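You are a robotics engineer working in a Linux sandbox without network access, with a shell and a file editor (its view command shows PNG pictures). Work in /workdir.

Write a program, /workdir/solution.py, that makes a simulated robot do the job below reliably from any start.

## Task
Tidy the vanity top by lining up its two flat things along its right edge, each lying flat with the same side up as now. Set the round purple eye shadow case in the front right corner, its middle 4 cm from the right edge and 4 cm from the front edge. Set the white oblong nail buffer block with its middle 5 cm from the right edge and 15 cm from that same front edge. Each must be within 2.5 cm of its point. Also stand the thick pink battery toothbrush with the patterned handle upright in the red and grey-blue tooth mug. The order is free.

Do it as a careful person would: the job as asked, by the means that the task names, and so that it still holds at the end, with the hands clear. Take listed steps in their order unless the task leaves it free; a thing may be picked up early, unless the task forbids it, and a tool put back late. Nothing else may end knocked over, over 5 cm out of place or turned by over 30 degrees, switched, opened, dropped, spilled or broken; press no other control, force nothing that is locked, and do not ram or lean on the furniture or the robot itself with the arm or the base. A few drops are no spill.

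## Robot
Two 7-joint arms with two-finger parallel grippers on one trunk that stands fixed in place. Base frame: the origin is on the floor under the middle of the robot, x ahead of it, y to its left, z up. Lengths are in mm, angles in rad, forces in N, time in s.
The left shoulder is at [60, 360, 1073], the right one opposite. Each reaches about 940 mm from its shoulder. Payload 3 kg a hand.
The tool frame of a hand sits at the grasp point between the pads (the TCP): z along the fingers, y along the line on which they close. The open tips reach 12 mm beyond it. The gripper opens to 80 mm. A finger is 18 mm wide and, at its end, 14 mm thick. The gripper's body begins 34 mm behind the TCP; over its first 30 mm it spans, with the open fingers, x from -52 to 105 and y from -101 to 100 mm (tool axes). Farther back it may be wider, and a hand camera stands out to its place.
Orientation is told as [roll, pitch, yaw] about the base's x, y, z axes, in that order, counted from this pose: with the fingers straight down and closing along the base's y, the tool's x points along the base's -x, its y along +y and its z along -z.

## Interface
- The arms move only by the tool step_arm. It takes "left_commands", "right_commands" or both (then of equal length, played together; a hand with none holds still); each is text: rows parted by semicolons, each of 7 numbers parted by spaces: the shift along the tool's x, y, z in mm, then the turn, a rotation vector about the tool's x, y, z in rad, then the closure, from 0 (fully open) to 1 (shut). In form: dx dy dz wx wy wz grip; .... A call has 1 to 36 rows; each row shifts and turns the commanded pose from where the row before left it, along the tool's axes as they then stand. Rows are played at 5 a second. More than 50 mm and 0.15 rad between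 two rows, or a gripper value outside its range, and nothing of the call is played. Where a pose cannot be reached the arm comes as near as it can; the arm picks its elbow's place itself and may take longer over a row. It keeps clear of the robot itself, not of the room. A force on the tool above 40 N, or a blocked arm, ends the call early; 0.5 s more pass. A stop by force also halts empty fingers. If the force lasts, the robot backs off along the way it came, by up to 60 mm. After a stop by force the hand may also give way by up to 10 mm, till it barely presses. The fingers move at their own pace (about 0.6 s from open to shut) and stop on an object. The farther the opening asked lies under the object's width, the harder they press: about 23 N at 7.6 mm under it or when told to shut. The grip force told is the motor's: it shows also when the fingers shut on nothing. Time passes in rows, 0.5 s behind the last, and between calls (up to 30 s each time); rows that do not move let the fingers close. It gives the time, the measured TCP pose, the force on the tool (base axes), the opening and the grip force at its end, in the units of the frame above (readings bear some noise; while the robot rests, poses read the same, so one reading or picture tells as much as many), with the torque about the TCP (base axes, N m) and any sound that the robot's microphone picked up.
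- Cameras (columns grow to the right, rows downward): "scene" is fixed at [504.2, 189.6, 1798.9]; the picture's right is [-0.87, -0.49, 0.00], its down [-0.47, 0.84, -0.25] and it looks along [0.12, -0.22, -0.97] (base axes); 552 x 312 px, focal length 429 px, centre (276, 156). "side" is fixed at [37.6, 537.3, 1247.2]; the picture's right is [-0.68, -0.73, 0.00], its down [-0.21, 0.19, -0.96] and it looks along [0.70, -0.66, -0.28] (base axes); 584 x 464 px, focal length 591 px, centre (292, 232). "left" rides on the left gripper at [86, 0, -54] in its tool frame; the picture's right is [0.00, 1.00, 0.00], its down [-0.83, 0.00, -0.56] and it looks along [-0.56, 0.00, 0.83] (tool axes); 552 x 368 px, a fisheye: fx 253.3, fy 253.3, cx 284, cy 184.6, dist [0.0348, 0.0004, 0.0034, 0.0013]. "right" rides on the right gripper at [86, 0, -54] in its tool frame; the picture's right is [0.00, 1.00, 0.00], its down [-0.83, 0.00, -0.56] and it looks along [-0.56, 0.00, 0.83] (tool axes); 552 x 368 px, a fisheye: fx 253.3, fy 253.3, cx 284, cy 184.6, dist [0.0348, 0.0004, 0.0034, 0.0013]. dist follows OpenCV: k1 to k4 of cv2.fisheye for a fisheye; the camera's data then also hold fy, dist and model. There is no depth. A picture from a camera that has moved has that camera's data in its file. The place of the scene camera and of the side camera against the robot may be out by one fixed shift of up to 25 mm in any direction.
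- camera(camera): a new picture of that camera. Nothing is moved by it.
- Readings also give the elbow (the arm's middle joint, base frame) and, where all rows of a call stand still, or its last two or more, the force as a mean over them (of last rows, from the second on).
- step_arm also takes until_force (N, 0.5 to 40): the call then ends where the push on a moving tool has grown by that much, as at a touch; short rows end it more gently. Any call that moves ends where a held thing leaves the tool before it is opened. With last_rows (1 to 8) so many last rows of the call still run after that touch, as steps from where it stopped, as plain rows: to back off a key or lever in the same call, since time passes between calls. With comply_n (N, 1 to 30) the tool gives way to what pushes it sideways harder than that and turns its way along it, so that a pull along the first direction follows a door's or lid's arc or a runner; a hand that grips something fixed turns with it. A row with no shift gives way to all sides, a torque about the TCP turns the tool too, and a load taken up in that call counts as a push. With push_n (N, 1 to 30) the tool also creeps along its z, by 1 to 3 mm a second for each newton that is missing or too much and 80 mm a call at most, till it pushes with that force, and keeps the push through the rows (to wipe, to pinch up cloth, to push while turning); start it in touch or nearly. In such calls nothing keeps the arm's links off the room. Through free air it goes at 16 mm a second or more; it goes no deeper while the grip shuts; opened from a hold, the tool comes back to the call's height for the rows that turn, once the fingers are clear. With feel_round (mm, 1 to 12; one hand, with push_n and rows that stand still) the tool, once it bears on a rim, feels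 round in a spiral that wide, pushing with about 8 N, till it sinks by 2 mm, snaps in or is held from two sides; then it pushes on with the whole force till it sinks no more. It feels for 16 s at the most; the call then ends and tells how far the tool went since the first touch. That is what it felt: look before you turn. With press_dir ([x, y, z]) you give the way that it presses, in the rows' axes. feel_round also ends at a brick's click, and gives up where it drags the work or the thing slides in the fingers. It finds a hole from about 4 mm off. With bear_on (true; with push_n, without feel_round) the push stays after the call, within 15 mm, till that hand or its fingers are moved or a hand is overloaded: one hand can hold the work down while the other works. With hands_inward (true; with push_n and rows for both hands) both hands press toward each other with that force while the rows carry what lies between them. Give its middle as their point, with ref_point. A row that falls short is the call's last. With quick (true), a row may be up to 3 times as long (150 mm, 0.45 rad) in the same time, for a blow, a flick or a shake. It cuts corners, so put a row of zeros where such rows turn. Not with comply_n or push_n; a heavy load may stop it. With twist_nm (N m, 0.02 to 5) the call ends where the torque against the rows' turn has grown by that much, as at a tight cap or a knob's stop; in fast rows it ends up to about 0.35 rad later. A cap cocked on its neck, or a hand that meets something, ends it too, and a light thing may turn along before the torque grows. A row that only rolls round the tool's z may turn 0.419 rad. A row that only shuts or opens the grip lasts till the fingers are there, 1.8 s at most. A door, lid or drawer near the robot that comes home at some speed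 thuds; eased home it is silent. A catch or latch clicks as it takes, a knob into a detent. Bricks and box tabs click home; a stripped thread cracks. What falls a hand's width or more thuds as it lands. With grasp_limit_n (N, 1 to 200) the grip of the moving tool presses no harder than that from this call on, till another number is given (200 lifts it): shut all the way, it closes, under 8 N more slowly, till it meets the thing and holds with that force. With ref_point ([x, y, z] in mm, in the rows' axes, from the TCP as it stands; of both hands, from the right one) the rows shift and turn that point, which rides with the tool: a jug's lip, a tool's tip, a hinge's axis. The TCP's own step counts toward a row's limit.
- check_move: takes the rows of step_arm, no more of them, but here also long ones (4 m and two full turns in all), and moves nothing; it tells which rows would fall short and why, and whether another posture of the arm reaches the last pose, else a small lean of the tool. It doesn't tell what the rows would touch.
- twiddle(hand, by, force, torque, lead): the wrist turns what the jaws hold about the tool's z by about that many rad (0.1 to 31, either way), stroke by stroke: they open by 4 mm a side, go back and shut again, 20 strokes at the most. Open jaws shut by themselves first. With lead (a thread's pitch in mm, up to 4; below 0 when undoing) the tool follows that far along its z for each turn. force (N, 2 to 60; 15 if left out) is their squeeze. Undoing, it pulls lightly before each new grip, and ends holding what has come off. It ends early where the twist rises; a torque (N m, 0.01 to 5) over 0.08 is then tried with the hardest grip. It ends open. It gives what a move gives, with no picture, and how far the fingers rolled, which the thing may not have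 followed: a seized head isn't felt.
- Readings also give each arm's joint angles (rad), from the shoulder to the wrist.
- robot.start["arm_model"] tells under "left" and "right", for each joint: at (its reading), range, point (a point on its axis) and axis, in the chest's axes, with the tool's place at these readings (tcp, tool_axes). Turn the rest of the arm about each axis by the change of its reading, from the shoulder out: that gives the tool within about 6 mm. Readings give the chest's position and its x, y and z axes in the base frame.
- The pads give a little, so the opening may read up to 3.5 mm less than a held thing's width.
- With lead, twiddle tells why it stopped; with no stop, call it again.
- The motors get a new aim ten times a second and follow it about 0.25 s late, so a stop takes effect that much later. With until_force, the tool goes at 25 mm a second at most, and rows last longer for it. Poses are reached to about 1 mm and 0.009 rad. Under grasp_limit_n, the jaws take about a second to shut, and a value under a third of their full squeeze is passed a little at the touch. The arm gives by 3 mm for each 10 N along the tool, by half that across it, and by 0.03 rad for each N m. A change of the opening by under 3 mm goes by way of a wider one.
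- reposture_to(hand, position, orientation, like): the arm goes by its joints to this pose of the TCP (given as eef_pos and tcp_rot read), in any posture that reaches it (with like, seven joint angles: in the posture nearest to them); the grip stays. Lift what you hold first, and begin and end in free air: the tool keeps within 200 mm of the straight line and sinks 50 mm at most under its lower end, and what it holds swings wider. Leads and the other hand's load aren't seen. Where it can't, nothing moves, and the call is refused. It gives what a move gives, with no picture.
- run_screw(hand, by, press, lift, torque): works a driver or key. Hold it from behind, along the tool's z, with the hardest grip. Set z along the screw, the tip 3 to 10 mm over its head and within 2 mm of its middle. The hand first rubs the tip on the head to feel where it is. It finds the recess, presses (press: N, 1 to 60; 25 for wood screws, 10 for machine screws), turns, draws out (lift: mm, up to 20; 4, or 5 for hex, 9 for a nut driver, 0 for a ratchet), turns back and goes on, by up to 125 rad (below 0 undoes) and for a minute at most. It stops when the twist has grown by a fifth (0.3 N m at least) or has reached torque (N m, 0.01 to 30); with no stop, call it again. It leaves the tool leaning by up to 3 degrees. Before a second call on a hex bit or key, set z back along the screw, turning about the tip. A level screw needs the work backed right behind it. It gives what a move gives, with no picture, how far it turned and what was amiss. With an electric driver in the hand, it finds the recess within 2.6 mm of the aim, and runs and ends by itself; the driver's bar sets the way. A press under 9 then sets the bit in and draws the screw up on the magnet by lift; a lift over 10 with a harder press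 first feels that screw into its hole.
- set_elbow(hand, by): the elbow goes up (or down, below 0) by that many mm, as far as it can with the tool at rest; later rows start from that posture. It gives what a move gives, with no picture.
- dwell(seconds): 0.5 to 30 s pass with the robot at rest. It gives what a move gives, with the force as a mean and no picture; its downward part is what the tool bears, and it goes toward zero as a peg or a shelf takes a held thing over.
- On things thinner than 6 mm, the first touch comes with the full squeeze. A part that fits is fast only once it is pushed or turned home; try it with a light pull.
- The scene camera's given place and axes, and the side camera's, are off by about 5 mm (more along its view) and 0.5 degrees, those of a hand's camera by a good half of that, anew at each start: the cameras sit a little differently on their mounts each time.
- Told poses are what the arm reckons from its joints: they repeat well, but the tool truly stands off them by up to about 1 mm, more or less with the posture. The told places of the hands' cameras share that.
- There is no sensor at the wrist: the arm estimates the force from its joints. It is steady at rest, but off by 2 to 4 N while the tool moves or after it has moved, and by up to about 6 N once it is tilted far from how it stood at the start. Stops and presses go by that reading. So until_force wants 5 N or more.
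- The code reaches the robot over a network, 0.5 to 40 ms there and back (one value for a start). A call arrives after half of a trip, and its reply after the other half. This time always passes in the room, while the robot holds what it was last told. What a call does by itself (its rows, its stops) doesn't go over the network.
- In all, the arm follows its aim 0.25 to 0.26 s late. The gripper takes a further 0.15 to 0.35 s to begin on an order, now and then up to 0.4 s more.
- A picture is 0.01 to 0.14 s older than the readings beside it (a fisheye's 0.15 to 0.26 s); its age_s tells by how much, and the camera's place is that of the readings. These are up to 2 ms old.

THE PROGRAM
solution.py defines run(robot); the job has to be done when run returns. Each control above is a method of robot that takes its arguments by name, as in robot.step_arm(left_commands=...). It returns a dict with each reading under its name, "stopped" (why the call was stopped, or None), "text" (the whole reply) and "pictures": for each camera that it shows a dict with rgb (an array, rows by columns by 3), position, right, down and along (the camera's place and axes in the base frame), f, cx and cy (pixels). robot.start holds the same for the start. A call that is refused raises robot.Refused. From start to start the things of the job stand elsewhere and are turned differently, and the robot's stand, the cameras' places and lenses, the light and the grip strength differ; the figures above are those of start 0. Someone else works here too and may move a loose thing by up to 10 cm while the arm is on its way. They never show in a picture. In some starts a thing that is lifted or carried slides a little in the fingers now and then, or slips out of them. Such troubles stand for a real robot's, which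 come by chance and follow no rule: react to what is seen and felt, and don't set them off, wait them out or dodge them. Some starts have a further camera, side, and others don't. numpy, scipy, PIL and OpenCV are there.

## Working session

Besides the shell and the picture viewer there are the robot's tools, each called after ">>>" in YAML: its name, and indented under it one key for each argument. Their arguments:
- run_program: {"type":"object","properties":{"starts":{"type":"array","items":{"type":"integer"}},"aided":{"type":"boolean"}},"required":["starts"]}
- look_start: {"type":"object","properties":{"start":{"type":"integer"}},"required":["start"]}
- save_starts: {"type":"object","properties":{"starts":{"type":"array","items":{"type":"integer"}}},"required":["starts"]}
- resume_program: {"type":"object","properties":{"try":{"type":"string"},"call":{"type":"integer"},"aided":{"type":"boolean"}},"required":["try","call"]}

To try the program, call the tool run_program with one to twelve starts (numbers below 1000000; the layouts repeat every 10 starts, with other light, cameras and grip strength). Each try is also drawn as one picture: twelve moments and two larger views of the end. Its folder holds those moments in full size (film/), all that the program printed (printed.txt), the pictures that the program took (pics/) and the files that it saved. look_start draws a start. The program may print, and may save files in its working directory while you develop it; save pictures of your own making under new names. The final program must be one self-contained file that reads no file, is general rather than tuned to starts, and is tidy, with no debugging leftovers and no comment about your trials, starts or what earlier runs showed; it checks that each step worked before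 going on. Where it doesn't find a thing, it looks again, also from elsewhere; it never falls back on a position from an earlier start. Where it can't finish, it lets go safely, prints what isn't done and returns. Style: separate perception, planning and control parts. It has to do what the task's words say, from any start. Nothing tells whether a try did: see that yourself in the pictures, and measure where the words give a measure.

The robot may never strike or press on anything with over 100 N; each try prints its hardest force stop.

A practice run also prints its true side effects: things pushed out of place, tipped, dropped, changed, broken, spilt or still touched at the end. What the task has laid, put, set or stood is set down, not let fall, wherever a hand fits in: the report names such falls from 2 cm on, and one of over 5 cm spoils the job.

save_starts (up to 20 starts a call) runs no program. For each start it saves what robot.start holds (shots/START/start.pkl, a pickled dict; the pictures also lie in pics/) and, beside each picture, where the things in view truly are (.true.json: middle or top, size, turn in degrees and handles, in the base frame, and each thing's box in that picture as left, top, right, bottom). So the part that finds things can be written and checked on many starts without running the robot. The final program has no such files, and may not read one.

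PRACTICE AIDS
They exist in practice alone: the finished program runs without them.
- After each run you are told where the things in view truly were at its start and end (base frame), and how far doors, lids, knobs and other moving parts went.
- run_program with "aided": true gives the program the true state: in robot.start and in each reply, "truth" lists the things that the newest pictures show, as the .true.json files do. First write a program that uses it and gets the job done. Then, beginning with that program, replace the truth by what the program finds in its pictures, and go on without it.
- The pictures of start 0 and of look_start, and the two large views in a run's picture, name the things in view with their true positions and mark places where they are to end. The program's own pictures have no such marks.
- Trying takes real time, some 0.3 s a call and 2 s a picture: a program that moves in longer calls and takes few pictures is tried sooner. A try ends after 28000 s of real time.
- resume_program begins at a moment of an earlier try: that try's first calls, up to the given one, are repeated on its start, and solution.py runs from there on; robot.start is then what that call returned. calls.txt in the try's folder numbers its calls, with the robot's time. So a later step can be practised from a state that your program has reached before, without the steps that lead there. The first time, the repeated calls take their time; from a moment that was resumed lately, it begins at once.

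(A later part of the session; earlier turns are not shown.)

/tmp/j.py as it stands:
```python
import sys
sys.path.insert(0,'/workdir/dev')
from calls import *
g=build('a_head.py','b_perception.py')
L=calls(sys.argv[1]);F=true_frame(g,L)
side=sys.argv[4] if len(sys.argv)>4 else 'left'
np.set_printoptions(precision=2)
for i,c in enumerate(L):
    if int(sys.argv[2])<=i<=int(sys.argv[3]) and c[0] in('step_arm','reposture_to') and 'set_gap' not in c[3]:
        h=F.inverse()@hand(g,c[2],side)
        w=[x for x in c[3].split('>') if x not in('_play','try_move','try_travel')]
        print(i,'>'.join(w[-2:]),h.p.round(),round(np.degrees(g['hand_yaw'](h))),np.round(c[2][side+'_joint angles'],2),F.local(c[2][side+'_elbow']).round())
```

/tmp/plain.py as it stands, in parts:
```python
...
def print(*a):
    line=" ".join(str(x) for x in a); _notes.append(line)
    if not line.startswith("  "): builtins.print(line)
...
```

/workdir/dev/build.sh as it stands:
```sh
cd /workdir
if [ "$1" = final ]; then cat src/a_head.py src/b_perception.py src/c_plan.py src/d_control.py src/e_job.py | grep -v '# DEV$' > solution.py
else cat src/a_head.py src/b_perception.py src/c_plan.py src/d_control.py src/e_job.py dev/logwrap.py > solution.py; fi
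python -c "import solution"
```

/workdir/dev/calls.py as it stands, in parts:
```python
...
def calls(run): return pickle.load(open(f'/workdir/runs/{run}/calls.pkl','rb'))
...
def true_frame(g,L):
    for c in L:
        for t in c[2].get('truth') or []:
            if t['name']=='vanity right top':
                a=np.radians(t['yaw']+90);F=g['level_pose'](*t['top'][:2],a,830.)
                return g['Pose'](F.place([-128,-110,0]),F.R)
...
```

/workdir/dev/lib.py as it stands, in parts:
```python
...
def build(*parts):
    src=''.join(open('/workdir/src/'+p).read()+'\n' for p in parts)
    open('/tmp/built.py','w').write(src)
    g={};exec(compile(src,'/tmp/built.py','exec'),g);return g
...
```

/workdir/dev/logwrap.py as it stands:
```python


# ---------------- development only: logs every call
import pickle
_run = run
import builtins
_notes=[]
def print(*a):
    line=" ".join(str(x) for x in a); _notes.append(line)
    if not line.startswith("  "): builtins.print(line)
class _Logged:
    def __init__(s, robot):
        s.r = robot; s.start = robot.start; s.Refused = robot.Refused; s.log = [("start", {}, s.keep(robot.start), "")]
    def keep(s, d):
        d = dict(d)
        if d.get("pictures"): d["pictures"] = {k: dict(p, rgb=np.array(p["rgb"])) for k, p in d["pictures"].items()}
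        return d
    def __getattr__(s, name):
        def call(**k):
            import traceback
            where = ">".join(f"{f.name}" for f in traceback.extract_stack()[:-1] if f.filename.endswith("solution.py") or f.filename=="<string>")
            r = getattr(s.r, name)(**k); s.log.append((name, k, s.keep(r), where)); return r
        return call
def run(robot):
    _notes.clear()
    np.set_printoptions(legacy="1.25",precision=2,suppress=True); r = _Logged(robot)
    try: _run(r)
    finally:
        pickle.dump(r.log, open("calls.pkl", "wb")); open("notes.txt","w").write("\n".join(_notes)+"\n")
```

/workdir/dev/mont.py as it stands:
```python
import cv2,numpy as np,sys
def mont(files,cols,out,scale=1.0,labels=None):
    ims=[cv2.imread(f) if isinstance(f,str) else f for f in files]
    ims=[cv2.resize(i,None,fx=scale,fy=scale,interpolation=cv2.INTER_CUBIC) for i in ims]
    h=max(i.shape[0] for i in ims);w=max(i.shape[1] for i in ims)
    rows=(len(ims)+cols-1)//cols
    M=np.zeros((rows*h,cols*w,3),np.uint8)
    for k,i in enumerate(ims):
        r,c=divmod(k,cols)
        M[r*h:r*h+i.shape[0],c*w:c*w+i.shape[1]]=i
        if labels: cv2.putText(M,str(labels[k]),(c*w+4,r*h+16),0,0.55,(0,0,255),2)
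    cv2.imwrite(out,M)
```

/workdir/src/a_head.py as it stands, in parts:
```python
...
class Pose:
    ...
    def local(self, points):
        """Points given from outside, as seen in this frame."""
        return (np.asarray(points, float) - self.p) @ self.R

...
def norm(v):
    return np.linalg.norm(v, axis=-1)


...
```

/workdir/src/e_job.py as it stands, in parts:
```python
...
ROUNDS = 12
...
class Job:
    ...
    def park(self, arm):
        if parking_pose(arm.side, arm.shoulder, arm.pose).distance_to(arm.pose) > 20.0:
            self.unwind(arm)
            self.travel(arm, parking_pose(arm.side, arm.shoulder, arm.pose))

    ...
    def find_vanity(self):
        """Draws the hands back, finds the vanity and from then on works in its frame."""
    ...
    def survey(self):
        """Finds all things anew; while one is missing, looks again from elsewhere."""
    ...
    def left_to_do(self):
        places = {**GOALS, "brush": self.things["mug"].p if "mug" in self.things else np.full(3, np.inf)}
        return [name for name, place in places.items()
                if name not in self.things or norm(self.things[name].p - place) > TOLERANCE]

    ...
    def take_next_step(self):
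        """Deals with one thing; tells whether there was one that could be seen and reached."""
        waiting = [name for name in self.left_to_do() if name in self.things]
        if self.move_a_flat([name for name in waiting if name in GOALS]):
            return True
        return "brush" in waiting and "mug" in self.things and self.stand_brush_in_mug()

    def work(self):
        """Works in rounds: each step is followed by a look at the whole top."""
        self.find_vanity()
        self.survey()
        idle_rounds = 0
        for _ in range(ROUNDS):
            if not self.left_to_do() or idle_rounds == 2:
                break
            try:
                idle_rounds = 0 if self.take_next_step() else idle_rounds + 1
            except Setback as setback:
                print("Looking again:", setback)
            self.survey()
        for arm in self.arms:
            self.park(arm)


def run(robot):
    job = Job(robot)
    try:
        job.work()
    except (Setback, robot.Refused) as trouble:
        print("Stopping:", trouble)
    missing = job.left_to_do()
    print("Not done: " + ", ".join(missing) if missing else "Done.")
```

>>> run_program:
  starts: [15,35,56,75,76,85,86,96]
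  aided: true

```text
start 15: the program ran to its end; ended at 176 s after 117 calls; force stops 0; side effects: none; picture: runs/022_start15/film.png
truly, at the start (base frame, mm): nail buffer middle [402.0, 59.0, 838.0], turned -90.0 degrees; vanity right top top [500.0, -50.0, 830.0], turned -90.0 degrees; eye shadow case middle [506.0, 41.0, 835.0], turned 95.0 degrees; battery toothbrush middle [706.0, 107.0, 919.0], turned -90.0 degrees; tooth mug middle [689.0, 28.0, 893.0], turned -90.0 degrees; mouth rinse bottle flip lid middle [654.0, -91.0, 1000.0], turned to -0.0 degrees (shut 0.0, open 150.0); lotion bottle pump middle [567.0, -376.0, 993.0], slid to -0.0 (shut 0.0, open 13.0); lotion bottle pump middle [666.0, -368.0, 1033.0], slid to -0.0 (shut 0.0, open 13.0); toothbrush middle [610.0, -91.0, 938.0], turned -141.0 degrees; toothbrush middle [623.0, -103.0, 938.0], turned -122.0 degrees; toothbrush middle [602.0, -74.0, 938.0], turned -165.0 degrees; toothbrush middle [601.0, -58.0, 938.0], turned 175.0 degrees; toothbrush middle [606.0, -41.0, 938.0], turned 153.0 degrees; toothbrush middle [688.0, -88.0, 938.0], turned -33.0 degrees; mouth rinse bottle middle [654.0, -91.0, 917.0], turned -90.0 degrees; washbasin tap lever middle [677.0, 348.0, 937.0], turned to -0.0 degrees (shut 0.0, open 28.0)
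truly, at the end (base frame, mm): nail buffer middle [522.0, -111.0, 838.0], turned 179.0 degrees; vanity right top top [500.0, -50.0, 830.0], turned -90.0 degrees; eye shadow case middle [411.0, -121.0, 835.0], turned 65.0 degrees; battery toothbrush middle [689.0, 23.0, 923.0], turned -110.0 degrees; tooth mug middle [689.0, 28.0, 893.0], turned -90.0 degrees; lotion bottle pump middle [567.0, -376.0, 993.0], slid to -0.0 (shut 0.0, open 13.0); deodorant can cap middle [524.0, -498.0, 961.0], turned -80.0 degrees; lotion bottle pump middle [666.0, -368.0, 1033.0], slid to -0.0 (shut 0.0, open 13.0); sun spray bottle cap middle [518.0, -588.0, 946.0], turned -90.0 degrees; deodorant can cap middle [518.0, -412.0, 856.0], turned -90.0 degrees; hairspray can cap middle [622.0, -500.0, 951.0], turned -90.0 degrees; lotion bottle middle [574.0, -378.0, 866.0], turned -105.0 degrees; deodorant can middle [524.0, -498.0, 863.0], turned -80.0 degrees; dry shampoo can cap middle [678.0, -555.0, 991.0], turned -90.0 degrees; deodorant can middle [518.0, -412.0, 811.0], turned -90.0 degrees; mousse can cap middle [684.0, -488.0, 931.0], turned -90.0 degrees
truly, parts that move: mouth rinse bottle flip lid turns from 0 (shut) to 150 (open) degrees: -0 at the start, -0 to -0 on the way, -0 at the end; lotion bottle pump slides from 0 (shut) to 13 (open) mm: -0 at the start, -0 to -0 on the way, -0 at the end; washbasin tap lever turns from 0 (shut) to 28 (open) degrees: -0 at the start, -0 to -0 on the way, -0 at the end; eye shadow case lid turns from 0 (shut) to 125 (open) degrees: -0 at the start, -0 to -0 on the way, 0 at the end
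Done.

start 35: the program ran to its end; ended at 172 s after 117 calls; force stops 0; side effects: none; picture: runs/022_start35/film.png
truly, at the start (base frame, mm): nail buffer middle [402.0, 59.0, 838.0], turned -90.0 degrees; vanity right top top [500.0, -50.0, 830.0], turned -90.0 degrees; eye shadow case middle [506.0, 41.0, 835.0], turned 95.0 degrees; battery toothbrush middle [706.0, 107.0, 919.0], turned -90.0 degrees; tooth mug middle [689.0, 28.0, 893.0], turned -90.0 degrees; mouth rinse bottle flip lid middle [654.0, -91.0, 1000.0], turned to -0.0 degrees (shut 0.0, open 150.0); lotion bottle pump middle [567.0, -376.0, 993.0], slid to -0.0 (shut 0.0, open 13.0); lotion bottle pump middle [666.0, -368.0, 1033.0], slid to -0.0 (shut 0.0, open 13.0); toothbrush middle [610.0, -91.0, 938.0], turned -141.0 degrees; toothbrush middle [623.0, -103.0, 938.0], turned -122.0 degrees; toothbrush middle [602.0, -74.0, 938.0], turned -165.0 degrees; toothbrush middle [601.0, -58.0, 938.0], turned 175.0 degrees; toothbrush middle [606.0, -41.0, 938.0], turned 153.0 degrees; toothbrush middle [688.0, -88.0, 938.0], turned -33.0 degrees; washbasin tap lever middle [677.0, 348.0, 937.0], turned to -0.0 degrees (shut 0.0, open 28.0); mouth rinse bottle middle [654.0, -91.0, 917.0], turned -90.0 degrees
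truly, at the end (base frame, mm): nail buffer middle [524.0, -110.0, 838.0], turned -180.0 degrees; vanity right top top [500.0, -50.0, 830.0], turned -90.0 degrees; eye shadow case middle [411.0, -123.0, 835.0], turned 65.0 degrees; battery toothbrush middle [693.0, 24.0, 923.0], turned -118.0 degrees; tooth mug middle [689.0, 28.0, 893.0], turned -90.0 degrees; lotion bottle pump middle [567.0, -376.0, 993.0], slid to -0.0 (shut 0.0, open 13.0); deodorant can cap middle [524.0, -498.0, 961.0], turned -80.0 degrees; lotion bottle pump middle [666.0, -368.0, 1033.0], slid to -0.0 (shut 0.0, open 13.0); sun spray bottle cap middle [518.0, -588.0, 946.0], turned -90.0 degrees; deodorant can cap middle [518.0, -412.0, 856.0], turned -90.0 degrees; hairspray can cap middle [622.0, -500.0, 951.0], turned -90.0 degrees; lotion bottle middle [574.0, -378.0, 866.0], turned -105.0 degrees; deodorant can middle [524.0, -498.0, 863.0], turned -80.0 degrees; dry shampoo can cap middle [678.0, -555.0, 991.0], turned -90.0 degrees; deodorant can middle [518.0, -412.0, 811.0], turned -90.0 degrees; mousse can cap middle [684.0, -488.0, 931.0], turned -90.0 degrees
truly, parts that move: mouth rinse bottle flip lid turns from 0 (shut) to 150 (open) degrees: -0 at the start, -0 to -0 on the way, -0 at the end; lotion bottle pump slides from 0 (shut) to 13 (open) mm: -0 at the start, -0 to -0 on the way, -0 at the end; washbasin tap lever turns from 0 (shut) to 28 (open) degrees: -0 at the start, -0 to -0 on the way, -0 at the end; eye shadow case lid turns from 0 (shut) to 125 (open) degrees: -0 at the start, -0 to -0 on the way, -0 at the end
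Done.

start 56: the program ran to its end; ended at 208 s after 140 calls; force stops 0; side effects: none; picture: runs/022_start56/film.png
truly, at the start (base frame, mm): nail buffer middle [460.0, -6.0, 838.0], turned -90.0 degrees; vanity right top top [550.0, 0.0, 830.0], turned -90.0 degrees; eye shadow case middle [549.0, 95.0, 835.0], turned -109.0 degrees; battery toothbrush middle [756.0, 157.0, 919.0], turned -90.0 degrees; tooth mug middle [739.0, 78.0, 893.0], turned -90.0 degrees; lotion bottle pump middle [617.0, -326.0, 993.0], slid to -0.0 (shut 0.0, open 13.0); lotion bottle pump middle [716.0, -318.0, 1033.0], slid to -0.0 (shut 0.0, open 13.0); toothbrush middle [656.0, 9.0, 938.0], turned 153.0 degrees; toothbrush middle [651.0, -8.0, 938.0], turned 175.0 degrees; deodorant can cap middle [574.0, -448.0, 961.0], turned -80.0 degrees; mouth rinse bottle flip lid middle [704.0, -41.0, 1000.0], turned to -0.0 degrees (shut 0.0, open 150.0); toothbrush middle [652.0, -24.0, 938.0], turned -165.0 degrees; toothbrush middle [722.0, 28.0, 938.0], turned 60.0 degrees; eye shadow case lid middle [549.0, 95.0, 843.0], turned to -0.0 degrees (shut 0.0, open 125.0); toothbrush middle [660.0, -41.0, 938.0], turned -141.0 degrees; toothpaste tube middle [686.0, 17.0, 920.0], turned -15.0 degrees
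truly, at the end (base frame, mm): nail buffer middle [574.0, -59.0, 838.0], turned -180.0 degrees; vanity right top top [550.0, 0.0, 830.0], turned -90.0 degrees; eye shadow case middle [461.0, -70.0, 835.0], turned -139.0 degrees; battery toothbrush middle [739.0, 72.0, 923.0], turned -111.0 degrees; tooth mug middle [739.0, 78.0, 893.0], turned -90.0 degrees; lotion bottle pump middle [617.0, -326.0, 993.0], slid to -0.0 (shut 0.0, open 13.0); deodorant can cap middle [574.0, -448.0, 961.0], turned -80.0 degrees; lotion bottle pump middle [716.0, -318.0, 1033.0], slid to -0.0 (shut 0.0, open 13.0); sun spray bottle cap middle [568.0, -538.0, 946.0], turned -90.0 degrees; deodorant can cap middle [568.0, -362.0, 856.0], turned -90.0 degrees; hairspray can cap middle [672.0, -450.0, 951.0], turned -90.0 degrees; lotion bottle middle [624.0, -328.0, 866.0], turned -105.0 degrees; deodorant can middle [574.0, -448.0, 863.0], turned -80.0 degrees; dry shampoo can cap middle [728.0, -505.0, 991.0], turned -90.0 degrees; deodorant can middle [568.0, -362.0, 811.0], turned -90.0 degrees; mousse can cap middle [734.0, -438.0, 931.0], turned -90.0 degrees
truly, parts that move: lotion bottle pump slides from 0 (shut) to 13 (open) mm: -0 at the start, -0 to -0 on the way, -0 at the end; mouth rinse bottle flip lid turns from 0 (shut) to 150 (open) degrees: -0 at the start, -0 to -0 on the way, -0 at the end; eye shadow case lid turns from 0 (shut) to 125 (open) degrees: -0 at the start, -0 to -0 on the way, 0 at the end; washbasin tap lever turns from 0 (shut) to 28 (open) degrees: -0 at the start, -0 to -0 on the way, -0 at the end
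Looking again: a finger met something beside the buffer
Done.

start 75: the program ran to its end; ended at 181 s after 120 calls; force stops 0; side effects: none; picture: runs/022_start75/film.png
truly, at the start (base frame, mm): nail buffer middle [402.0, 59.0, 838.0], turned -90.0 degrees; vanity right top top [500.0, -50.0, 830.0], turned -90.0 degrees; eye shadow case middle [506.0, 41.0, 835.0], turned 95.0 degrees; battery toothbrush middle [706.0, 107.0, 919.0], turned -90.0 degrees; tooth mug middle [689.0, 28.0, 893.0], turned -90.0 degrees; lotion bottle pump middle [567.0, -376.0, 993.0], slid to -0.0 (shut 0.0, open 13.0); mouth rinse bottle flip lid middle [654.0, -91.0, 1000.0], turned to -0.0 degrees (shut 0.0, open 150.0); lotion bottle pump middle [666.0, -368.0, 1033.0], slid to -0.0 (shut 0.0, open 13.0); toothbrush middle [623.0, -103.0, 938.0], turned -122.0 degrees; toothbrush middle [610.0, -91.0, 938.0], turned -141.0 degrees; toothbrush middle [602.0, -74.0, 938.0], turned -165.0 degrees; toothbrush middle [601.0, -58.0, 938.0], turned 175.0 degrees; toothbrush middle [606.0, -41.0, 938.0], turned 153.0 degrees; toothbrush middle [688.0, -88.0, 938.0], turned -33.0 degrees; mouth rinse bottle middle [654.0, -91.0, 917.0], turned -90.0 degrees; washbasin tap lever middle [677.0, 348.0, 937.0], turned to -0.0 degrees (shut 0.0, open 28.0)
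truly, at the end (base frame, mm): nail buffer middle [525.0, -110.0, 838.0], turned -180.0 degrees; vanity right top top [500.0, -50.0, 830.0], turned -90.0 degrees; eye shadow case middle [413.0, -122.0, 835.0], turned 65.0 degrees; battery toothbrush middle [688.0, 24.0, 923.0], turned -113.0 degrees; tooth mug middle [689.0, 28.0, 893.0], turned -90.0 degrees; lotion bottle pump middle [567.0, -376.0, 993.0], slid to -0.0 (shut 0.0, open 13.0); deodorant can cap middle [524.0, -498.0, 961.0], turned -80.0 degrees; lotion bottle pump middle [666.0, -368.0, 1033.0], slid to -0.0 (shut 0.0, open 13.0); sun spray bottle cap middle [518.0, -588.0, 946.0], turned -90.0 degrees; deodorant can cap middle [518.0, -412.0, 856.0], turned -90.0 degrees; hairspray can cap middle [622.0, -500.0, 951.0], turned -90.0 degrees; lotion bottle middle [574.0, -378.0, 866.0], turned -105.0 degrees; deodorant can middle [524.0, -498.0, 863.0], turned -80.0 degrees; dry shampoo can cap middle [678.0, -555.0, 991.0], turned -90.0 degrees; mousse can cap middle [684.0, -488.0, 931.0], turned -90.0 degrees; deodorant can middle [518.0, -412.0, 811.0], turned -90.0 degrees
truly, parts that move: lotion bottle pump slides from 0 (shut) to 13 (open) mm: -0 at the start, -0 to -0 on the way, -0 at the end; mouth rinse bottle flip lid turns from 0 (shut) to 150 (open) degrees: -0 at the start, -0 to -0 on the way, -0 at the end; washbasin tap lever turns from 0 (shut) to 28 (open) degrees: -0 at the start, -0 to -0 on the way, -0 at the end; eye shadow case lid turns from 0 (shut) to 125 (open) degrees: -0 at the start, -0 to -0 on the way, -0 at the end
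Done.

start 76: the program ran to its end; ended at 172 s after 115 calls; force stops 0; side effects: none; picture: runs/022_start76/film.png
truly, at the start (base frame, mm): nail buffer middle [460.0, -6.0, 838.0], turned -90.0 degrees; vanity right top top [550.0, 0.0, 830.0], turned -90.0 degrees; eye shadow case middle [549.0, 95.0, 835.0], turned -109.0 degrees; battery toothbrush middle [756.0, 157.0, 919.0], turned -90.0 degrees; tooth mug middle [739.0, 78.0, 893.0], turned -90.0 degrees; lotion bottle pump middle [617.0, -326.0, 993.0], slid to -0.0 (shut 0.0, open 13.0); lotion bottle pump middle [716.0, -318.0, 1033.0], slid to -0.0 (shut 0.0, open 13.0); deodorant can cap middle [574.0, -448.0, 961.0], turned -80.0 degrees; hairspray can cap middle [672.0, -450.0, 951.0], turned -90.0 degrees; mouth rinse bottle flip lid middle [704.0, -41.0, 1000.0], turned to -0.0 degrees (shut 0.0, open 150.0); toothbrush middle [673.0, -53.0, 938.0], turned -122.0 degrees; toothbrush middle [660.0, -41.0, 938.0], turned -141.0 degrees; lotion bottle middle [624.0, -328.0, 866.0], turned -105.0 degrees; deodorant can cap middle [568.0, -362.0, 856.0], turned -90.0 degrees; mousse can cap middle [734.0, -438.0, 931.0], turned -90.0 degrees; toothbrush middle [652.0, -24.0, 938.0], turned -165.0 degrees
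truly, at the end (base frame, mm): nail buffer middle [576.0, -58.0, 838.0], turned -180.0 degrees; vanity right top top [550.0, 0.0, 830.0], turned -90.0 degrees; eye shadow case middle [461.0, -70.0, 835.0], turned -139.0 degrees; battery toothbrush middle [738.0, 75.0, 923.0], turned -109.0 degrees; tooth mug middle [739.0, 78.0, 893.0], turned -90.0 degrees; lotion bottle pump middle [617.0, -326.0, 993.0], slid to -0.0 (shut 0.0, open 13.0); deodorant can cap middle [574.0, -448.0, 961.0], turned -80.0 degrees; lotion bottle pump middle [716.0, -318.0, 1033.0], slid to -0.0 (shut 0.0, open 13.0); sun spray bottle cap middle [568.0, -538.0, 946.0], turned -90.0 degrees; deodorant can cap middle [568.0, -362.0, 856.0], turned -90.0 degrees; hairspray can cap middle [672.0, -450.0, 951.0], turned -90.0 degrees; lotion bottle middle [624.0, -328.0, 866.0], turned -105.0 degrees; deodorant can middle [574.0, -448.0, 863.0], turned -80.0 degrees; dry shampoo can cap middle [728.0, -505.0, 991.0], turned -90.0 degrees; deodorant can middle [568.0, -362.0, 811.0], turned -90.0 degrees; mousse can cap middle [734.0, -438.0, 931.0], turned -90.0 degrees
truly, parts that move: lotion bottle pump slides from 0 (shut) to 13 (open) mm: -0 at the start, -0 to -0 on the way, -0 at the end; mouth rinse bottle flip lid turns from 0 (shut) to 150 (open) degrees: -0 at the start, -0 to -0 on the way, -0 at the end; eye shadow case lid turns from 0 (shut) to 125 (open) degrees: -0 at the start, -0 to -0 on the way, 0 at the end; washbasin tap lever turns from 0 (shut) to 28 (open) degrees: -0 at the start, -0 to -0 on the way, -0 at the end
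Done.

start 85: the program ran to its end; ended at 180 s after 120 calls; force stops 0; side effects: none; picture: runs/022_start85/film.png
truly, at the start (base frame, mm): nail buffer middle [402.0, 59.0, 838.0], turned -90.0 degrees; vanity right top top [500.0, -50.0, 830.0], turned -90.0 degrees; eye shadow case middle [506.0, 41.0, 835.0], turned 95.0 degrees; battery toothbrush middle [706.0, 107.0, 919.0], turned -90.0 degrees; tooth mug middle [689.0, 28.0, 893.0], turned -90.0 degrees; lotion bottle pump middle [567.0, -376.0, 993.0], slid to -0.0 (shut 0.0, open 13.0); lotion bottle pump middle [666.0, -368.0, 1033.0], slid to -0.0 (shut 0.0, open 13.0); washbasin tap lever middle [677.0, 348.0, 937.0], turned to -0.0 degrees (shut 0.0, open 28.0); mouth rinse bottle flip lid middle [654.0, -91.0, 1000.0], turned to -0.0 degrees (shut 0.0, open 150.0); toothbrush middle [606.0, -41.0, 938.0], turned 153.0 degrees; toothbrush middle [601.0, -58.0, 938.0], turned 175.0 degrees; toothbrush middle [672.0, -22.0, 938.0], turned 60.0 degrees; toothbrush middle [602.0, -74.0, 938.0], turned -165.0 degrees; toothbrush middle [623.0, -103.0, 938.0], turned -122.0 degrees; deodorant can cap middle [524.0, -498.0, 961.0], turned -80.0 degrees; toothbrush middle [610.0, -91.0, 938.0], turned -141.0 degrees
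truly, at the end (base frame, mm): nail buffer middle [525.0, -110.0, 838.0], turned -180.0 degrees; vanity right top top [500.0, -50.0, 830.0], turned -90.0 degrees; eye shadow case middle [410.0, -123.0, 835.0], turned 65.0 degrees; battery toothbrush middle [689.0, 25.0, 923.0], turned -110.0 degrees; tooth mug middle [689.0, 28.0, 893.0], turned -90.0 degrees; lotion bottle pump middle [567.0, -376.0, 993.0], slid to -0.0 (shut 0.0, open 13.0); deodorant can cap middle [524.0, -498.0, 961.0], turned -80.0 degrees; lotion bottle pump middle [666.0, -368.0, 1033.0], slid to -0.0 (shut 0.0, open 13.0); sun spray bottle cap middle [518.0, -588.0, 946.0], turned -90.0 degrees; deodorant can cap middle [518.0, -412.0, 856.0], turned -90.0 degrees; hairspray can cap middle [622.0, -500.0, 951.0], turned -90.0 degrees; lotion bottle middle [574.0, -378.0, 866.0], turned -105.0 degrees; deodorant can middle [524.0, -498.0, 863.0], turned -80.0 degrees; dry shampoo can cap middle [678.0, -555.0, 991.0], turned -90.0 degrees; mousse can cap middle [684.0, -488.0, 931.0], turned -90.0 degrees; deodorant can middle [518.0, -412.0, 811.0], turned -90.0 degrees
truly, parts that move: lotion bottle pump slides from 0 (shut) to 13 (open) mm: -0 at the start, -0 to -0 on the way, -0 at the end; washbasin tap lever turns from 0 (shut) to 28 (open) degrees: -0 at the start, -0 to -0 on the way, -0 at the end; mouth rinse bottle flip lid turns from 0 (shut) to 150 (open) degrees: -0 at the start, -0 to -0 on the way, -0 at the end; eye shadow case lid turns from 0 (shut) to 125 (open) degrees: -0 at the start, -0 to 0.1 on the way, 0 at the end
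Done.

start 86: the program ran to its end; ended at 169 s after 114 calls; force stops 0; side effects: none; picture: runs/022_start86/film.png
truly, at the start (base frame, mm): nail buffer middle [460.0, -6.0, 838.0], turned -90.0 degrees; vanity right top top [550.0, 0.0, 830.0], turned -90.0 degrees; eye shadow case middle [549.0, 95.0, 835.0], turned -109.0 degrees; battery toothbrush middle [756.0, 157.0, 919.0], turned -90.0 degrees; tooth mug middle [739.0, 78.0, 893.0], turned -90.0 degrees; lotion bottle pump middle [617.0, -326.0, 993.0], slid to -0.0 (shut 0.0, open 13.0); mouth rinse bottle flip lid middle [704.0, -41.0, 1000.0], turned to -0.0 degrees (shut 0.0, open 150.0); lotion bottle pump middle [716.0, -318.0, 1033.0], slid to -0.0 (shut 0.0, open 13.0); toothbrush middle [660.0, -41.0, 938.0], turned -141.0 degrees; toothbrush middle [673.0, -53.0, 938.0], turned -122.0 degrees; toothbrush middle [652.0, -24.0, 938.0], turned -165.0 degrees; toothbrush middle [651.0, -8.0, 938.0], turned 175.0 degrees; toothbrush middle [656.0, 9.0, 938.0], turned 153.0 degrees; toothbrush middle [738.0, -38.0, 938.0], turned -33.0 degrees; mouth rinse bottle middle [704.0, -41.0, 917.0], turned -90.0 degrees; toothbrush middle [722.0, 28.0, 938.0], turned 60.0 degrees
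truly, at the end (base frame, mm): nail buffer middle [573.0, -59.0, 838.0], turned -180.0 degrees; vanity right top top [550.0, 0.0, 830.0], turned -90.0 degrees; eye shadow case middle [458.0, -70.0, 835.0], turned -139.0 degrees; battery toothbrush middle [740.0, 72.0, 923.0], turned -110.0 degrees; tooth mug middle [739.0, 78.0, 893.0], turned -90.0 degrees; lotion bottle pump middle [617.0, -326.0, 993.0], slid to -0.0 (shut 0.0, open 13.0); deodorant can cap middle [574.0, -448.0, 961.0], turned -80.0 degrees; lotion bottle pump middle [716.0, -318.0, 1033.0], slid to -0.0 (shut 0.0, open 13.0); sun spray bottle cap middle [568.0, -538.0, 946.0], turned -90.0 degrees; deodorant can cap middle [568.0, -362.0, 856.0], turned -90.0 degrees; hairspray can cap middle [672.0, -450.0, 951.0], turned -90.0 degrees; lotion bottle middle [624.0, -328.0, 866.0], turned -105.0 degrees; deodorant can middle [574.0, -448.0, 863.0], turned -80.0 degrees; dry shampoo can cap middle [728.0, -505.0, 991.0], turned -90.0 degrees; deodorant can middle [568.0, -362.0, 811.0], turned -90.0 degrees; mousse can cap middle [734.0, -438.0, 931.0], turned -90.0 degrees
truly, parts that move: lotion bottle pump slides from 0 (shut) to 13 (open) mm: -0 at the start, -0 to -0 on the way, -0 at the end; mouth rinse bottle flip lid turns from 0 (shut) to 150 (open) degrees: -0 at the start, -0 to -0 on the way, -0 at the end; eye shadow case lid turns from 0 (shut) to 125 (open) degrees: -0 at the start, -0 to -0 on the way, 0 at the end; washbasin tap lever turns from 0 (shut) to 28 (open) degrees: -0 at the start, -0 to -0 on the way, -0 at the end
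Done.

start 96: the program ran to its end; ended at 174 s after 117 calls; force stops 0; side effects: none; picture: runs/022_start96/film.png
truly, at the start (base frame, mm): nail buffer middle [460.0, -6.0, 838.0], turned -90.0 degrees; vanity right top top [550.0, 0.0, 830.0], turned -90.0 degrees; eye shadow case middle [549.0, 95.0, 835.0], turned -109.0 degrees; battery toothbrush middle [756.0, 157.0, 919.0], turned -90.0 degrees; tooth mug middle [739.0, 78.0, 893.0], turned -90.0 degrees; lotion bottle pump middle [617.0, -326.0, 993.0], slid to -0.0 (shut 0.0, open 13.0); lotion bottle pump middle [716.0, -318.0, 1033.0], slid to -0.0 (shut 0.0, open 13.0); mouth rinse bottle flip lid middle [704.0, -41.0, 1000.0], turned to -0.0 degrees (shut 0.0, open 150.0); deodorant can cap middle [574.0, -448.0, 961.0], turned -80.0 degrees; toothbrush middle [660.0, -41.0, 938.0], turned -141.0 degrees; toothbrush middle [673.0, -53.0, 938.0], turned -122.0 degrees; toothbrush middle [652.0, -24.0, 938.0], turned -165.0 degrees; washbasin tap lever middle [727.0, 398.0, 937.0], turned to -0.0 degrees (shut 0.0, open 28.0); toothbrush middle [651.0, -8.0, 938.0], turned 175.0 degrees; toothbrush middle [656.0, 9.0, 938.0], turned 153.0 degrees; eye shadow case lid middle [549.0, 95.0, 843.0], turned to -0.0 degrees (shut 0.0, open 125.0)
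truly, at the end (base frame, mm): nail buffer middle [574.0, -59.0, 838.0], turned 179.0 degrees; vanity right top top [550.0, 0.0, 830.0], turned -90.0 degrees; eye shadow case middle [462.0, -72.0, 835.0], turned -139.0 degrees; battery toothbrush middle [743.0, 73.0, 923.0], turned -113.0 degrees; tooth mug middle [739.0, 78.0, 893.0], turned -90.0 degrees; lotion bottle pump middle [617.0, -326.0, 993.0], slid to -0.0 (shut 0.0, open 13.0); deodorant can cap middle [574.0, -448.0, 961.0], turned -80.0 degrees; lotion bottle pump middle [716.0, -318.0, 1033.0], slid to -0.0 (shut 0.0, open 13.0); sun spray bottle cap middle [568.0, -538.0, 946.0], turned -90.0 degrees; deodorant can cap middle [568.0, -362.0, 856.0], turned -90.0 degrees; hairspray can cap middle [672.0, -450.0, 951.0], turned -90.0 degrees; lotion bottle middle [624.0, -328.0, 866.0], turned -105.0 degrees; deodorant can middle [574.0, -448.0, 863.0], turned -80.0 degrees; dry shampoo can cap middle [728.0, -505.0, 991.0], turned -90.0 degrees; deodorant can middle [568.0, -362.0, 811.0], turned -90.0 degrees; mousse can cap middle [734.0, -438.0, 931.0], turned -90.0 degrees
truly, parts that move: lotion bottle pump slides from 0 (shut) to 13 (open) mm: -0 at the start, -0 to -0 on the way, -0 at the end; mouth rinse bottle flip lid turns from 0 (shut) to 150 (open) degrees: -0 at the start, -0 to -0 on the way, -0 at the end; washbasin tap lever turns from 0 (shut) to 28 (open) degrees: -0 at the start, -0 to -0 on the way, -0 at the end; eye shadow case lid turns from 0 (shut) to 125 (open) degrees: -0 at the start, -0 to -0 on the way, 0 at the end
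Done.
```

```bash
cd /workdir; cat > dev/margins.py <<'E'
import sys,glob,os
sys.path.insert(0,'/workdir/dev')
from calls import *
np.set_printoptions(precision=2)
g=build('a_head.py','b_perception.py')
for d in sorted(glob.glob('runs/'+sys.argv[1])):
    run=os.path.basename(d);L=calls(run);F=true_frame(g,L);m={}
    for c in L:
        if c[0]=='step_arm':
            side='left' if 'left_commands' in c[1] else 'right'
            R=np.array(L[0][2]['arm_model'][side]['range']);j=np.array(c[2][side+'_joint angles'])
            if 'carry_' in c[3] or 'grip_neck' in c[3] or 'put_back' in c[3]:
                m[side]=np.minimum(m.get(side,9),np.minimum(j-R[:,0],R[:,1]-j))
    # all things: greatest shift / turn from first sighting (matched by name and nearness)
    first=[];worst={}
    for c in L:
        for t in c[2].get('truth') or []:
            if 'centre' not in t or t['name'] in('nail buffer','eye shadow case','eye shadow case lid'): continue
            p=np.array(t['centre'])
            k=[f for f in first if f[0]==t['name'] and np.linalg.norm(f[1]-p)<9]
            if not k: first.append((t['name'],p,t.get('yaw',0)));continue
            f=min(k,key=lambda f:np.linalg.norm(f[1]-p))
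            if t['name']=='battery toothbrush' and np.linalg.norm(F.local(f[1])-[336,237,89])>4: continue
            e=(np.linalg.norm(f[1]-p),abs(f[2]-t.get('yaw',0)))
            if e[0]>1.5 or e[1]>1.5: worst[t['name']]=np.maximum(worst.get(t['name'],0),e)
    print(run,m,worst,sum('out of reach' in c[2]['text'] for c in L if c[0]=='step_arm'))
E
python3 dev/margins.py '022_*'; python3 dev/stats.py '022_*' | tail -20
```

```text
022_start15 {'right': array([2.29, 0.96, 1.65, 0.39, 1.3 , 0.85, 0.09])} {} 0
022_start35 {'right': array([2.09, 0.99, 1.82, 0.39, 1.37, 0.84, 0.  ])} {} 0
022_start56 {'right': array([1.84, 0.76, 1.76, 0.62, 1.79, 0.92, 0.31])} {} 0
022_start75 {'right': array([2.06, 1.03, 1.73, 0.4 , 1.52, 0.84, 0.11])} {} 0
022_start76 {'right': array([1.97, 0.75, 1.78, 0.63, 1.65, 0.93, 0.29])} {} 0
022_start85 {'right': array([2.07, 1.03, 1.26, 0.4 , 1.5 , 0.89, 0.11])} {} 0
022_start86 {'right': array([1.84, 0.75, 2.17, 0.62, 1.79, 0.9 , 0.32])} {} 0
022_start96 {'right': array([1.94, 0.75, 1.77, 0.63, 1.64, 0.93, 0.21])} {} 0
022_start35  MOVED case [133. 201.]->[39. 37.] d=189 turn=-30 in ['move_a_flat', 'carry_flat'] [321 184  93]t0 [321 184  93]t0 [321 184  93]t0 UNWIND
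022_start56  MOVED buffer [ 38. 104.]->[ 84. 130.] d=53 turn=1 in ['carry_flat', 'move'] UNWIND MOVED case [127. 205.]->[39. 39.] d=188 turn=-30 in ['move_a_flat', 'carry_flat'] [318 188  94]t4 [317 182  93]t0 [317 182  93]t0
022_start75  MOVED case [134. 201.]->[40. 38.] d=189 turn=-30 in ['move_a_flat', 'carry_flat'] UNWIND [317 189  94]t4 [316 184  93]t0 [316 184  93]t0 UNWIND
022_start76  MOVED case [127. 205.]->[39. 40.] d=187 turn=-30 in ['move_a_flat', 'carry_flat'] [316 185  93]t0 [316 185  93]t0 [316 185  93]t0
022_start85  MOVED case [133. 201.]->[39. 38.] d=189 turn=-30 in ['move_a_flat', 'carry_flat'] UNWIND [317 185  93]t0 [317 185  93]t0 [317 185  93]t0 UNWIND
022_start86  MOVED case [125. 205.]->[37. 40.] d=187 turn=-30 in ['move_a_flat', 'carry_flat'] [317 182  93]t0 [318 182  93]t0 [318 182  93]t0
022_start96  MOVED case [126. 205.]->[40. 39.] d=187 turn=-30 in ['move_a_flat', 'carry_flat'] [321 183  93]t0 [321 183  93]t0 [321 183  93]t0 UNWIND
vanity 8 low [(0.89, 1.67, '022_start76'), (0.89, 1.69, '022_start75')] high 0.93 least2 1.58
find buffer 33 low [(0.66, 0.98, '022_start96'), (0.69, 0.98, '022_start96')] high 0.81 least2 0.97
find case 33 low [(0.73, 0.9, '022_start96'), (0.77, 0.89, '022_start96')] high 0.85 least2 0.88
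find brush 25 low [(0.84, 1.0, '022_start96'), (0.84, 1.0, '022_start96')] high 0.89 least2 1.0
find green brush 33 low [(0.72, 1.0, '022_start96'), (0.73, 1.0, '022_start96')] high 0.9 least2 1.0
find mug 33 low [(0.66, 0.86, '022_start96'), (0.68, 0.85, '022_start35')] high 0.79 least2 0.84
in mug False 25 low [(0.0, 0, '022_start15'), (0.0, 0, '022_start15')] high 0.0 least2 0
follow buffer 9 low [(0.57, 1.0, '022_start56'), (0.6, 1.0, '022_start86')] high 0.87 least2 1.0
follow case 8 low [(0.6, 1.0, '022_start35'), (0.62, 1.0, '022_start75')] high 0.66 least2 1.0
follow brush 16 low [(0.82, 1.0, '022_start76'), (0.82, 1.0, '022_start86')] high 0.89 least2 1.0
held 32 low [(0.77, 0.88, '022_start75'), (0.78, 0.85, '022_start86')] high 0.88 least2 0.85
follow mug 16 low [(0.65, 0.41, '022_start15'), (0.68, 0.42, '022_start56')] high 0.89 least2 0.27
in mug True 8 low [(0.99, 0, '022_start75'), (0.99, 0, '022_start85')] high 1.0 least2 0
```

View /workdir/runs/022_start85/film.png

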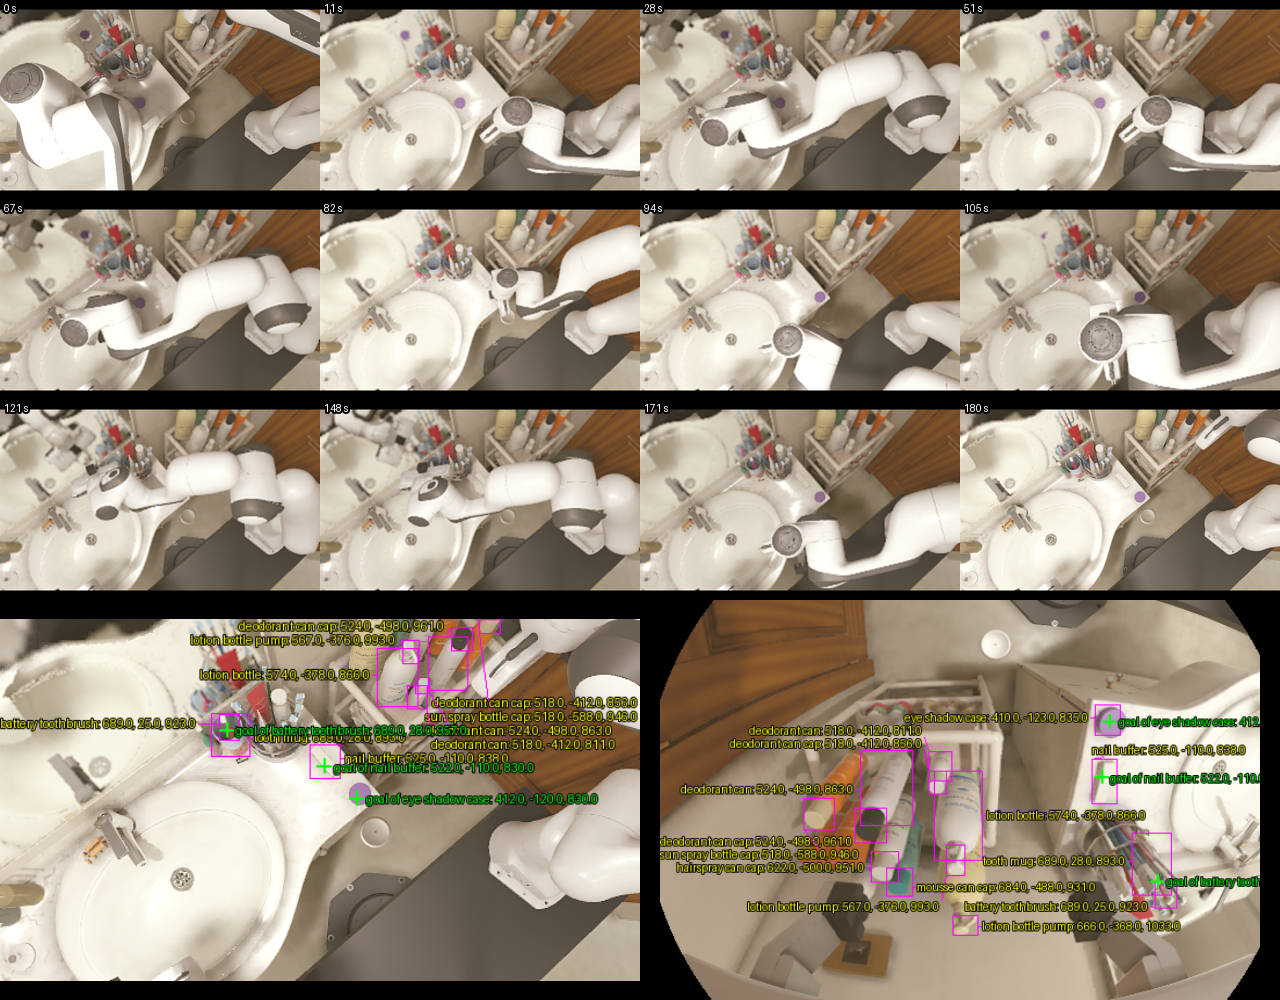

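```bash
cd /workdir; python3 /tmp/j.py 022_start35 20 120 right | cut -c1-150; python3 - <<'E'
import sys
sys.path.insert(0,'/workdir/dev')
from calls import *
L=calls('022_start35');print(L[0][2]['arm_model']['right']['range'])
E
```

```text
21 survey>looks [170. 330. 211.] -30 [ 0.55  0.58  0.5   1.42 -0.69  1.25  1.74] [-132.  -45.  467.]
25 carry_flat>travel [ 30. 190. 148.] 90 [-0.21 -0.04  1.04  2.4   0.29  0.63 -0.96] [-268. -137.  560.]
27 carry_flat>move [ 30. 212.  40.] 90 [ 0.06  0.36  0.75  2.38 -0.27  0.36 -0.56] [-147. -134.  517.]
28 sink_to>feel [ 30. 217.  16.] 90 [ 0.14  0.43  0.66  2.36 -0.34  0.32 -0.5 ] [-131. -123.  504.]
30 move_a_flat>carry_flat [150.  50.  27.] 0 [ 0.45  0.26  0.03  2.42 -0.36  0.28  0.82] [-166. -127.  526.]
31 sink_to>feel [150.  50.  20.] 0 [ 0.46  0.29  0.02  2.42 -0.38  0.26  0.83] [-161. -125.  523.]
33 set_down>move [134.  50.  93.] 0 [ 0.43  0.07  0.08  2.47 -0.26  0.43  0.74] [-220. -150.  552.]
35 survey>looks [-60. 131. 200.] 0 [ 0.65 -0.36  0.26  2.55  0.12  0.95  0.83] [-354. -205.  567.]
38 survey>looks [ 40.  40. 170.] 10 [ 0.53 -0.27  0.07  2.57  0.02  0.84  0.41] [-319. -197.  570.]
41 survey>looks [-40. 260. 199.] -25 [0.64 0.01 0.39 2.17 0.   0.96 1.47] [-268. -128.  558.]
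44 survey>looks [130. 170. 229.] 10 [ 0.48 -0.05  0.24  2.28 -0.4   0.57  0.85] [-263. -152.  562.]
47 survey>looks [170. 330. 209.] -30 [ 0.76  0.54  0.21  1.43 -0.53  1.2   1.66] [-156.  -27.  472.]
51 carry_flat>travel [135. 200. 149.] 90 [ 0.19  0.3   0.57  1.98 -0.2   0.92 -0.71] [-164. -126.  525.]
53 carry_flat>move [134. 203.  38.] 90 [ 0.27  0.5   0.48  2.02 -0.35  0.71 -0.61] [-115. -107.  486.]
54 sink_to>feel [133. 204.  13.] 90 [ 0.29  0.55  0.46  2.01 -0.38  0.67 -0.58] [-105. -101.  475.]
56 move_a_flat>carry_flat [40. 40. 26.] 60 [ 0.12  0.09  0.46  2.64 -0.11  0.42 -0.38] [-215. -151.  551.]
57 sink_to>feel [40. 39. 14.] 60 [ 0.13  0.13  0.44  2.64 -0.16  0.39 -0.34] [-202. -150.  546.]
59 set_down>move [40. 40. 88.] 60 [ 0.13 -0.1   0.48  2.63  0.08  0.6  -0.51] [-277. -157.  565.]
61 survey>looks [-60. 130. 200.] 0 [ 0.16 -0.47  0.73  2.54  0.37  0.99  0.62] [-407. -159.  553.]
64 survey>looks [ 40.  40. 169.] 10 [ 0.04 -0.31  0.56  2.56  0.22  0.87  0.25] [-344. -157.  565.]
67 survey>looks [-40. 260. 200.] -25 [ 0.07  0.01  0.97  2.17 -0.01  0.97  1.48] [-267. -129.  558.]
70 survey>looks [130. 170. 229.] 10 [-0.06 -0.06  0.78  2.28 -0.34  0.56  0.8 ] [-270. -145.  562.]
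73 survey>looks [170. 330. 209.] -30 [ 0.42  0.64  0.69  1.4  -0.81  1.31  1.78] [-115.  -53.  458.]
77 stand_brush_in_mug>travel [252. 282. 211.] -12 [ 0.41  0.52  0.52  1.66 -1.41  1.01  1.86] [-127.  -74.  481.]
79 grip_neck>move [307. 272. 171.] -12 [ 0.41  0.66  0.46  1.53 -1.47  0.95  1.85] [-94. -66. 446.]
81 grip_neck>move [313. 271. 167.] -12 [ 0.41  0.68  0.45  1.51 -1.48  0.95  1.85] [-91. -64. 441.]
82 grip_neck>feel [332. 267. 153.] -12 [ 0.41  0.74  0.44  1.46 -1.49  0.92  1.83] [-80. -62. 427.]
85 carry_brush>move [323. 275. 167.] -12 [ 0.42  0.71  0.45  1.46 -1.47  0.95  1.82] [-86. -60. 433.]
86 carry_brush>move [201. 256. 302.] -12 [ 0.35  0.25  0.59  1.82 -1.24  1.02  1.76] [-191. -108.  532.]
89 carry_brush>move [314. 187. 300.] -23 [ 0.32  0.41  0.48  1.62 -1.3   1.08  1.76] [-141. -104.  504.]
92 carry_brush>feel [306. 205. 206.] -35 [ 0.48  0.64  0.43  1.49 -1.41  1.37  1.97] [-106.  -56.  452.]
94 carry_brush>feel [304. 209. 159.] -38 [ 0.53  0.74  0.39  1.44 -1.44  1.42  2.05] [-96. -37. 425.]
96 put_back>feel [269. 236. 156.] -38 [ 0.69  0.71  0.26  1.46 -1.33  1.42  2.07] [-119.  -14.  430.]
97 stand_brush_in_mug>put_back [220. 276. 186.] -38 [ 0.77  0.69  0.29  1.43 -1.28  1.52  2.06] [-141.   -1.  437.]
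99 <genexpr> [-40. 276. 340.] 60 [ 0.49 -0.05  0.55  1.87  0.03  1.32 -0.02] [-285. -137.  562.]
100 unwind>unwind [-40. 276. 340.] 60 [ 0.49 -0.05  0.55  1.87  0.03  1.32 -0.02] [-285. -137.  562.]
102 survey>looks [-60. 129. 200.] 0 [ 0.43 -0.39  0.47  2.55  0.22  0.96  0.74] [-376. -189.  563.]
105 survey>looks [ 40.  38. 169.] 10 [ 0.31 -0.28  0.28  2.56  0.1   0.85  0.34] [-329. -182.  569.]
108 survey>looks [-41. 259. 200.] -25 [0.42 0.   0.62 2.18 0.   0.96 1.47] [-269. -129.  559.]
111 survey>looks [130. 170. 229.] 10 [ 0.27 -0.05  0.45  2.28 -0.38  0.56  0.83] [-266. -150.  562.]
114 survey>looks [169. 330. 210.] -30 [ 0.6   0.56  0.43  1.42 -0.65  1.23  1.72] [-139.  -41.  470.]
117 park>travel [   1. -201.  369.] 0 [ 0.21 -0.79 -0.15  2.44 -0.1   1.5   0.11] [-474. -247.  523.]
[[-2.86234, 2.86234], [-1.72788, 1.72788], [-2.86234, 2.86234], [0.10472, 3.03687], [-2.86234, 2.86234], [-0.57596, 3.12414], [-3.64774, 2.07694]]
```

```bash
cd /workdir; python3 - <<'E'
p='src/e_job.py';s=open(p).read()
old=s[s.index('    def work(self):'):s.index('def run(robot):')]
new='''    def work_in_rounds(self):
        """Each step is followed by a look at the whole top, which tells what is left."""
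        self.survey()
        idle_rounds = 0
        for _ in range(ROUNDS):
            if not self.left_to_do() or idle_rounds == 2:
                break
            try:
                idle_rounds = 0 if self.take_next_step() else idle_rounds + 1
            except Setback as setback:
                print("Looking again:", setback)
            self.survey()

    def work(self):
        self.find_vanity()
        try:
            self.work_in_rounds()
        finally:
            for arm in self.arms:
                self.park(arm)


'''
s=s.replace(old,new);open(p,'w').write(s)
E
bash dev/build.sh final; python3 - <<'E'
import ast,re,collections
src=open('/workdir/solution.py').read();t=ast.parse(src)
defs=set()
for n in ast.walk(t):
    if isinstance(n,(ast.FunctionDef,ast.ClassDef)): defs.add(n.name)
    if isinstance(n,ast.Name) and isinstance(n.ctx,ast.Store): defs.add(n.id)
    if isinstance(n,ast.Attribute) and isinstance(n.ctx,ast.Store): defs.add(n.attr)
    if isinstance(n,ast.arg): defs.add(n.arg)
used=collections.Counter()
for n in ast.walk(t):
    if isinstance(n,ast.Name) and isinstance(n.ctx,ast.Load): used[n.id]+=1
    if isinstance(n,ast.Attribute) and isinstance(n.ctx,ast.Load): used[n.attr]+=1
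print('unused',[d for d in defs if not used[d]])
for f in ast.walk(t):
    if isinstance(f,ast.FunctionDef):
        loads={n.id for n in ast.walk(f) if isinstance(n,ast.Name) and isinstance(n.ctx,ast.Load)}
        st={n.id for n in ast.walk(f) if isinstance(n,ast.Name) and isinstance(n.ctx,ast.Store)}|{a.arg for a in f.args.args}
        u=st-loads-{'_','self'}
        if u: print(f.name,u)
print([(i+1,len(l)) for i,l in enumerate(src.split('\n')) if len(l)>105]);print(len(src.split('\n')))
print(re.findall(r'.*(?:DEV|FORCE_|truth|open\().*',src))
E
python3 -m pyflakes solution.py 2>&1 | head; grep -n "print(" solution.py
```

```text
unused ['BRUSH_LENGTH', '_', '__matmul__', '__init__', 'run']
vanity_outline {'eye'}
set_down {'name'}
[(381, 107), (464, 110), (599, 106), (1059, 112), (1140, 111)]
1392
[]
python3.13: No module named pyflakes
1061:            print("The arm keeps its posture:", refusal)
1372:                print("Looking again:", setback)
1389:        print("Stopping:", trouble)
1391:    print("Not done: " + ", ".join(missing) if missing else "Done.")
```

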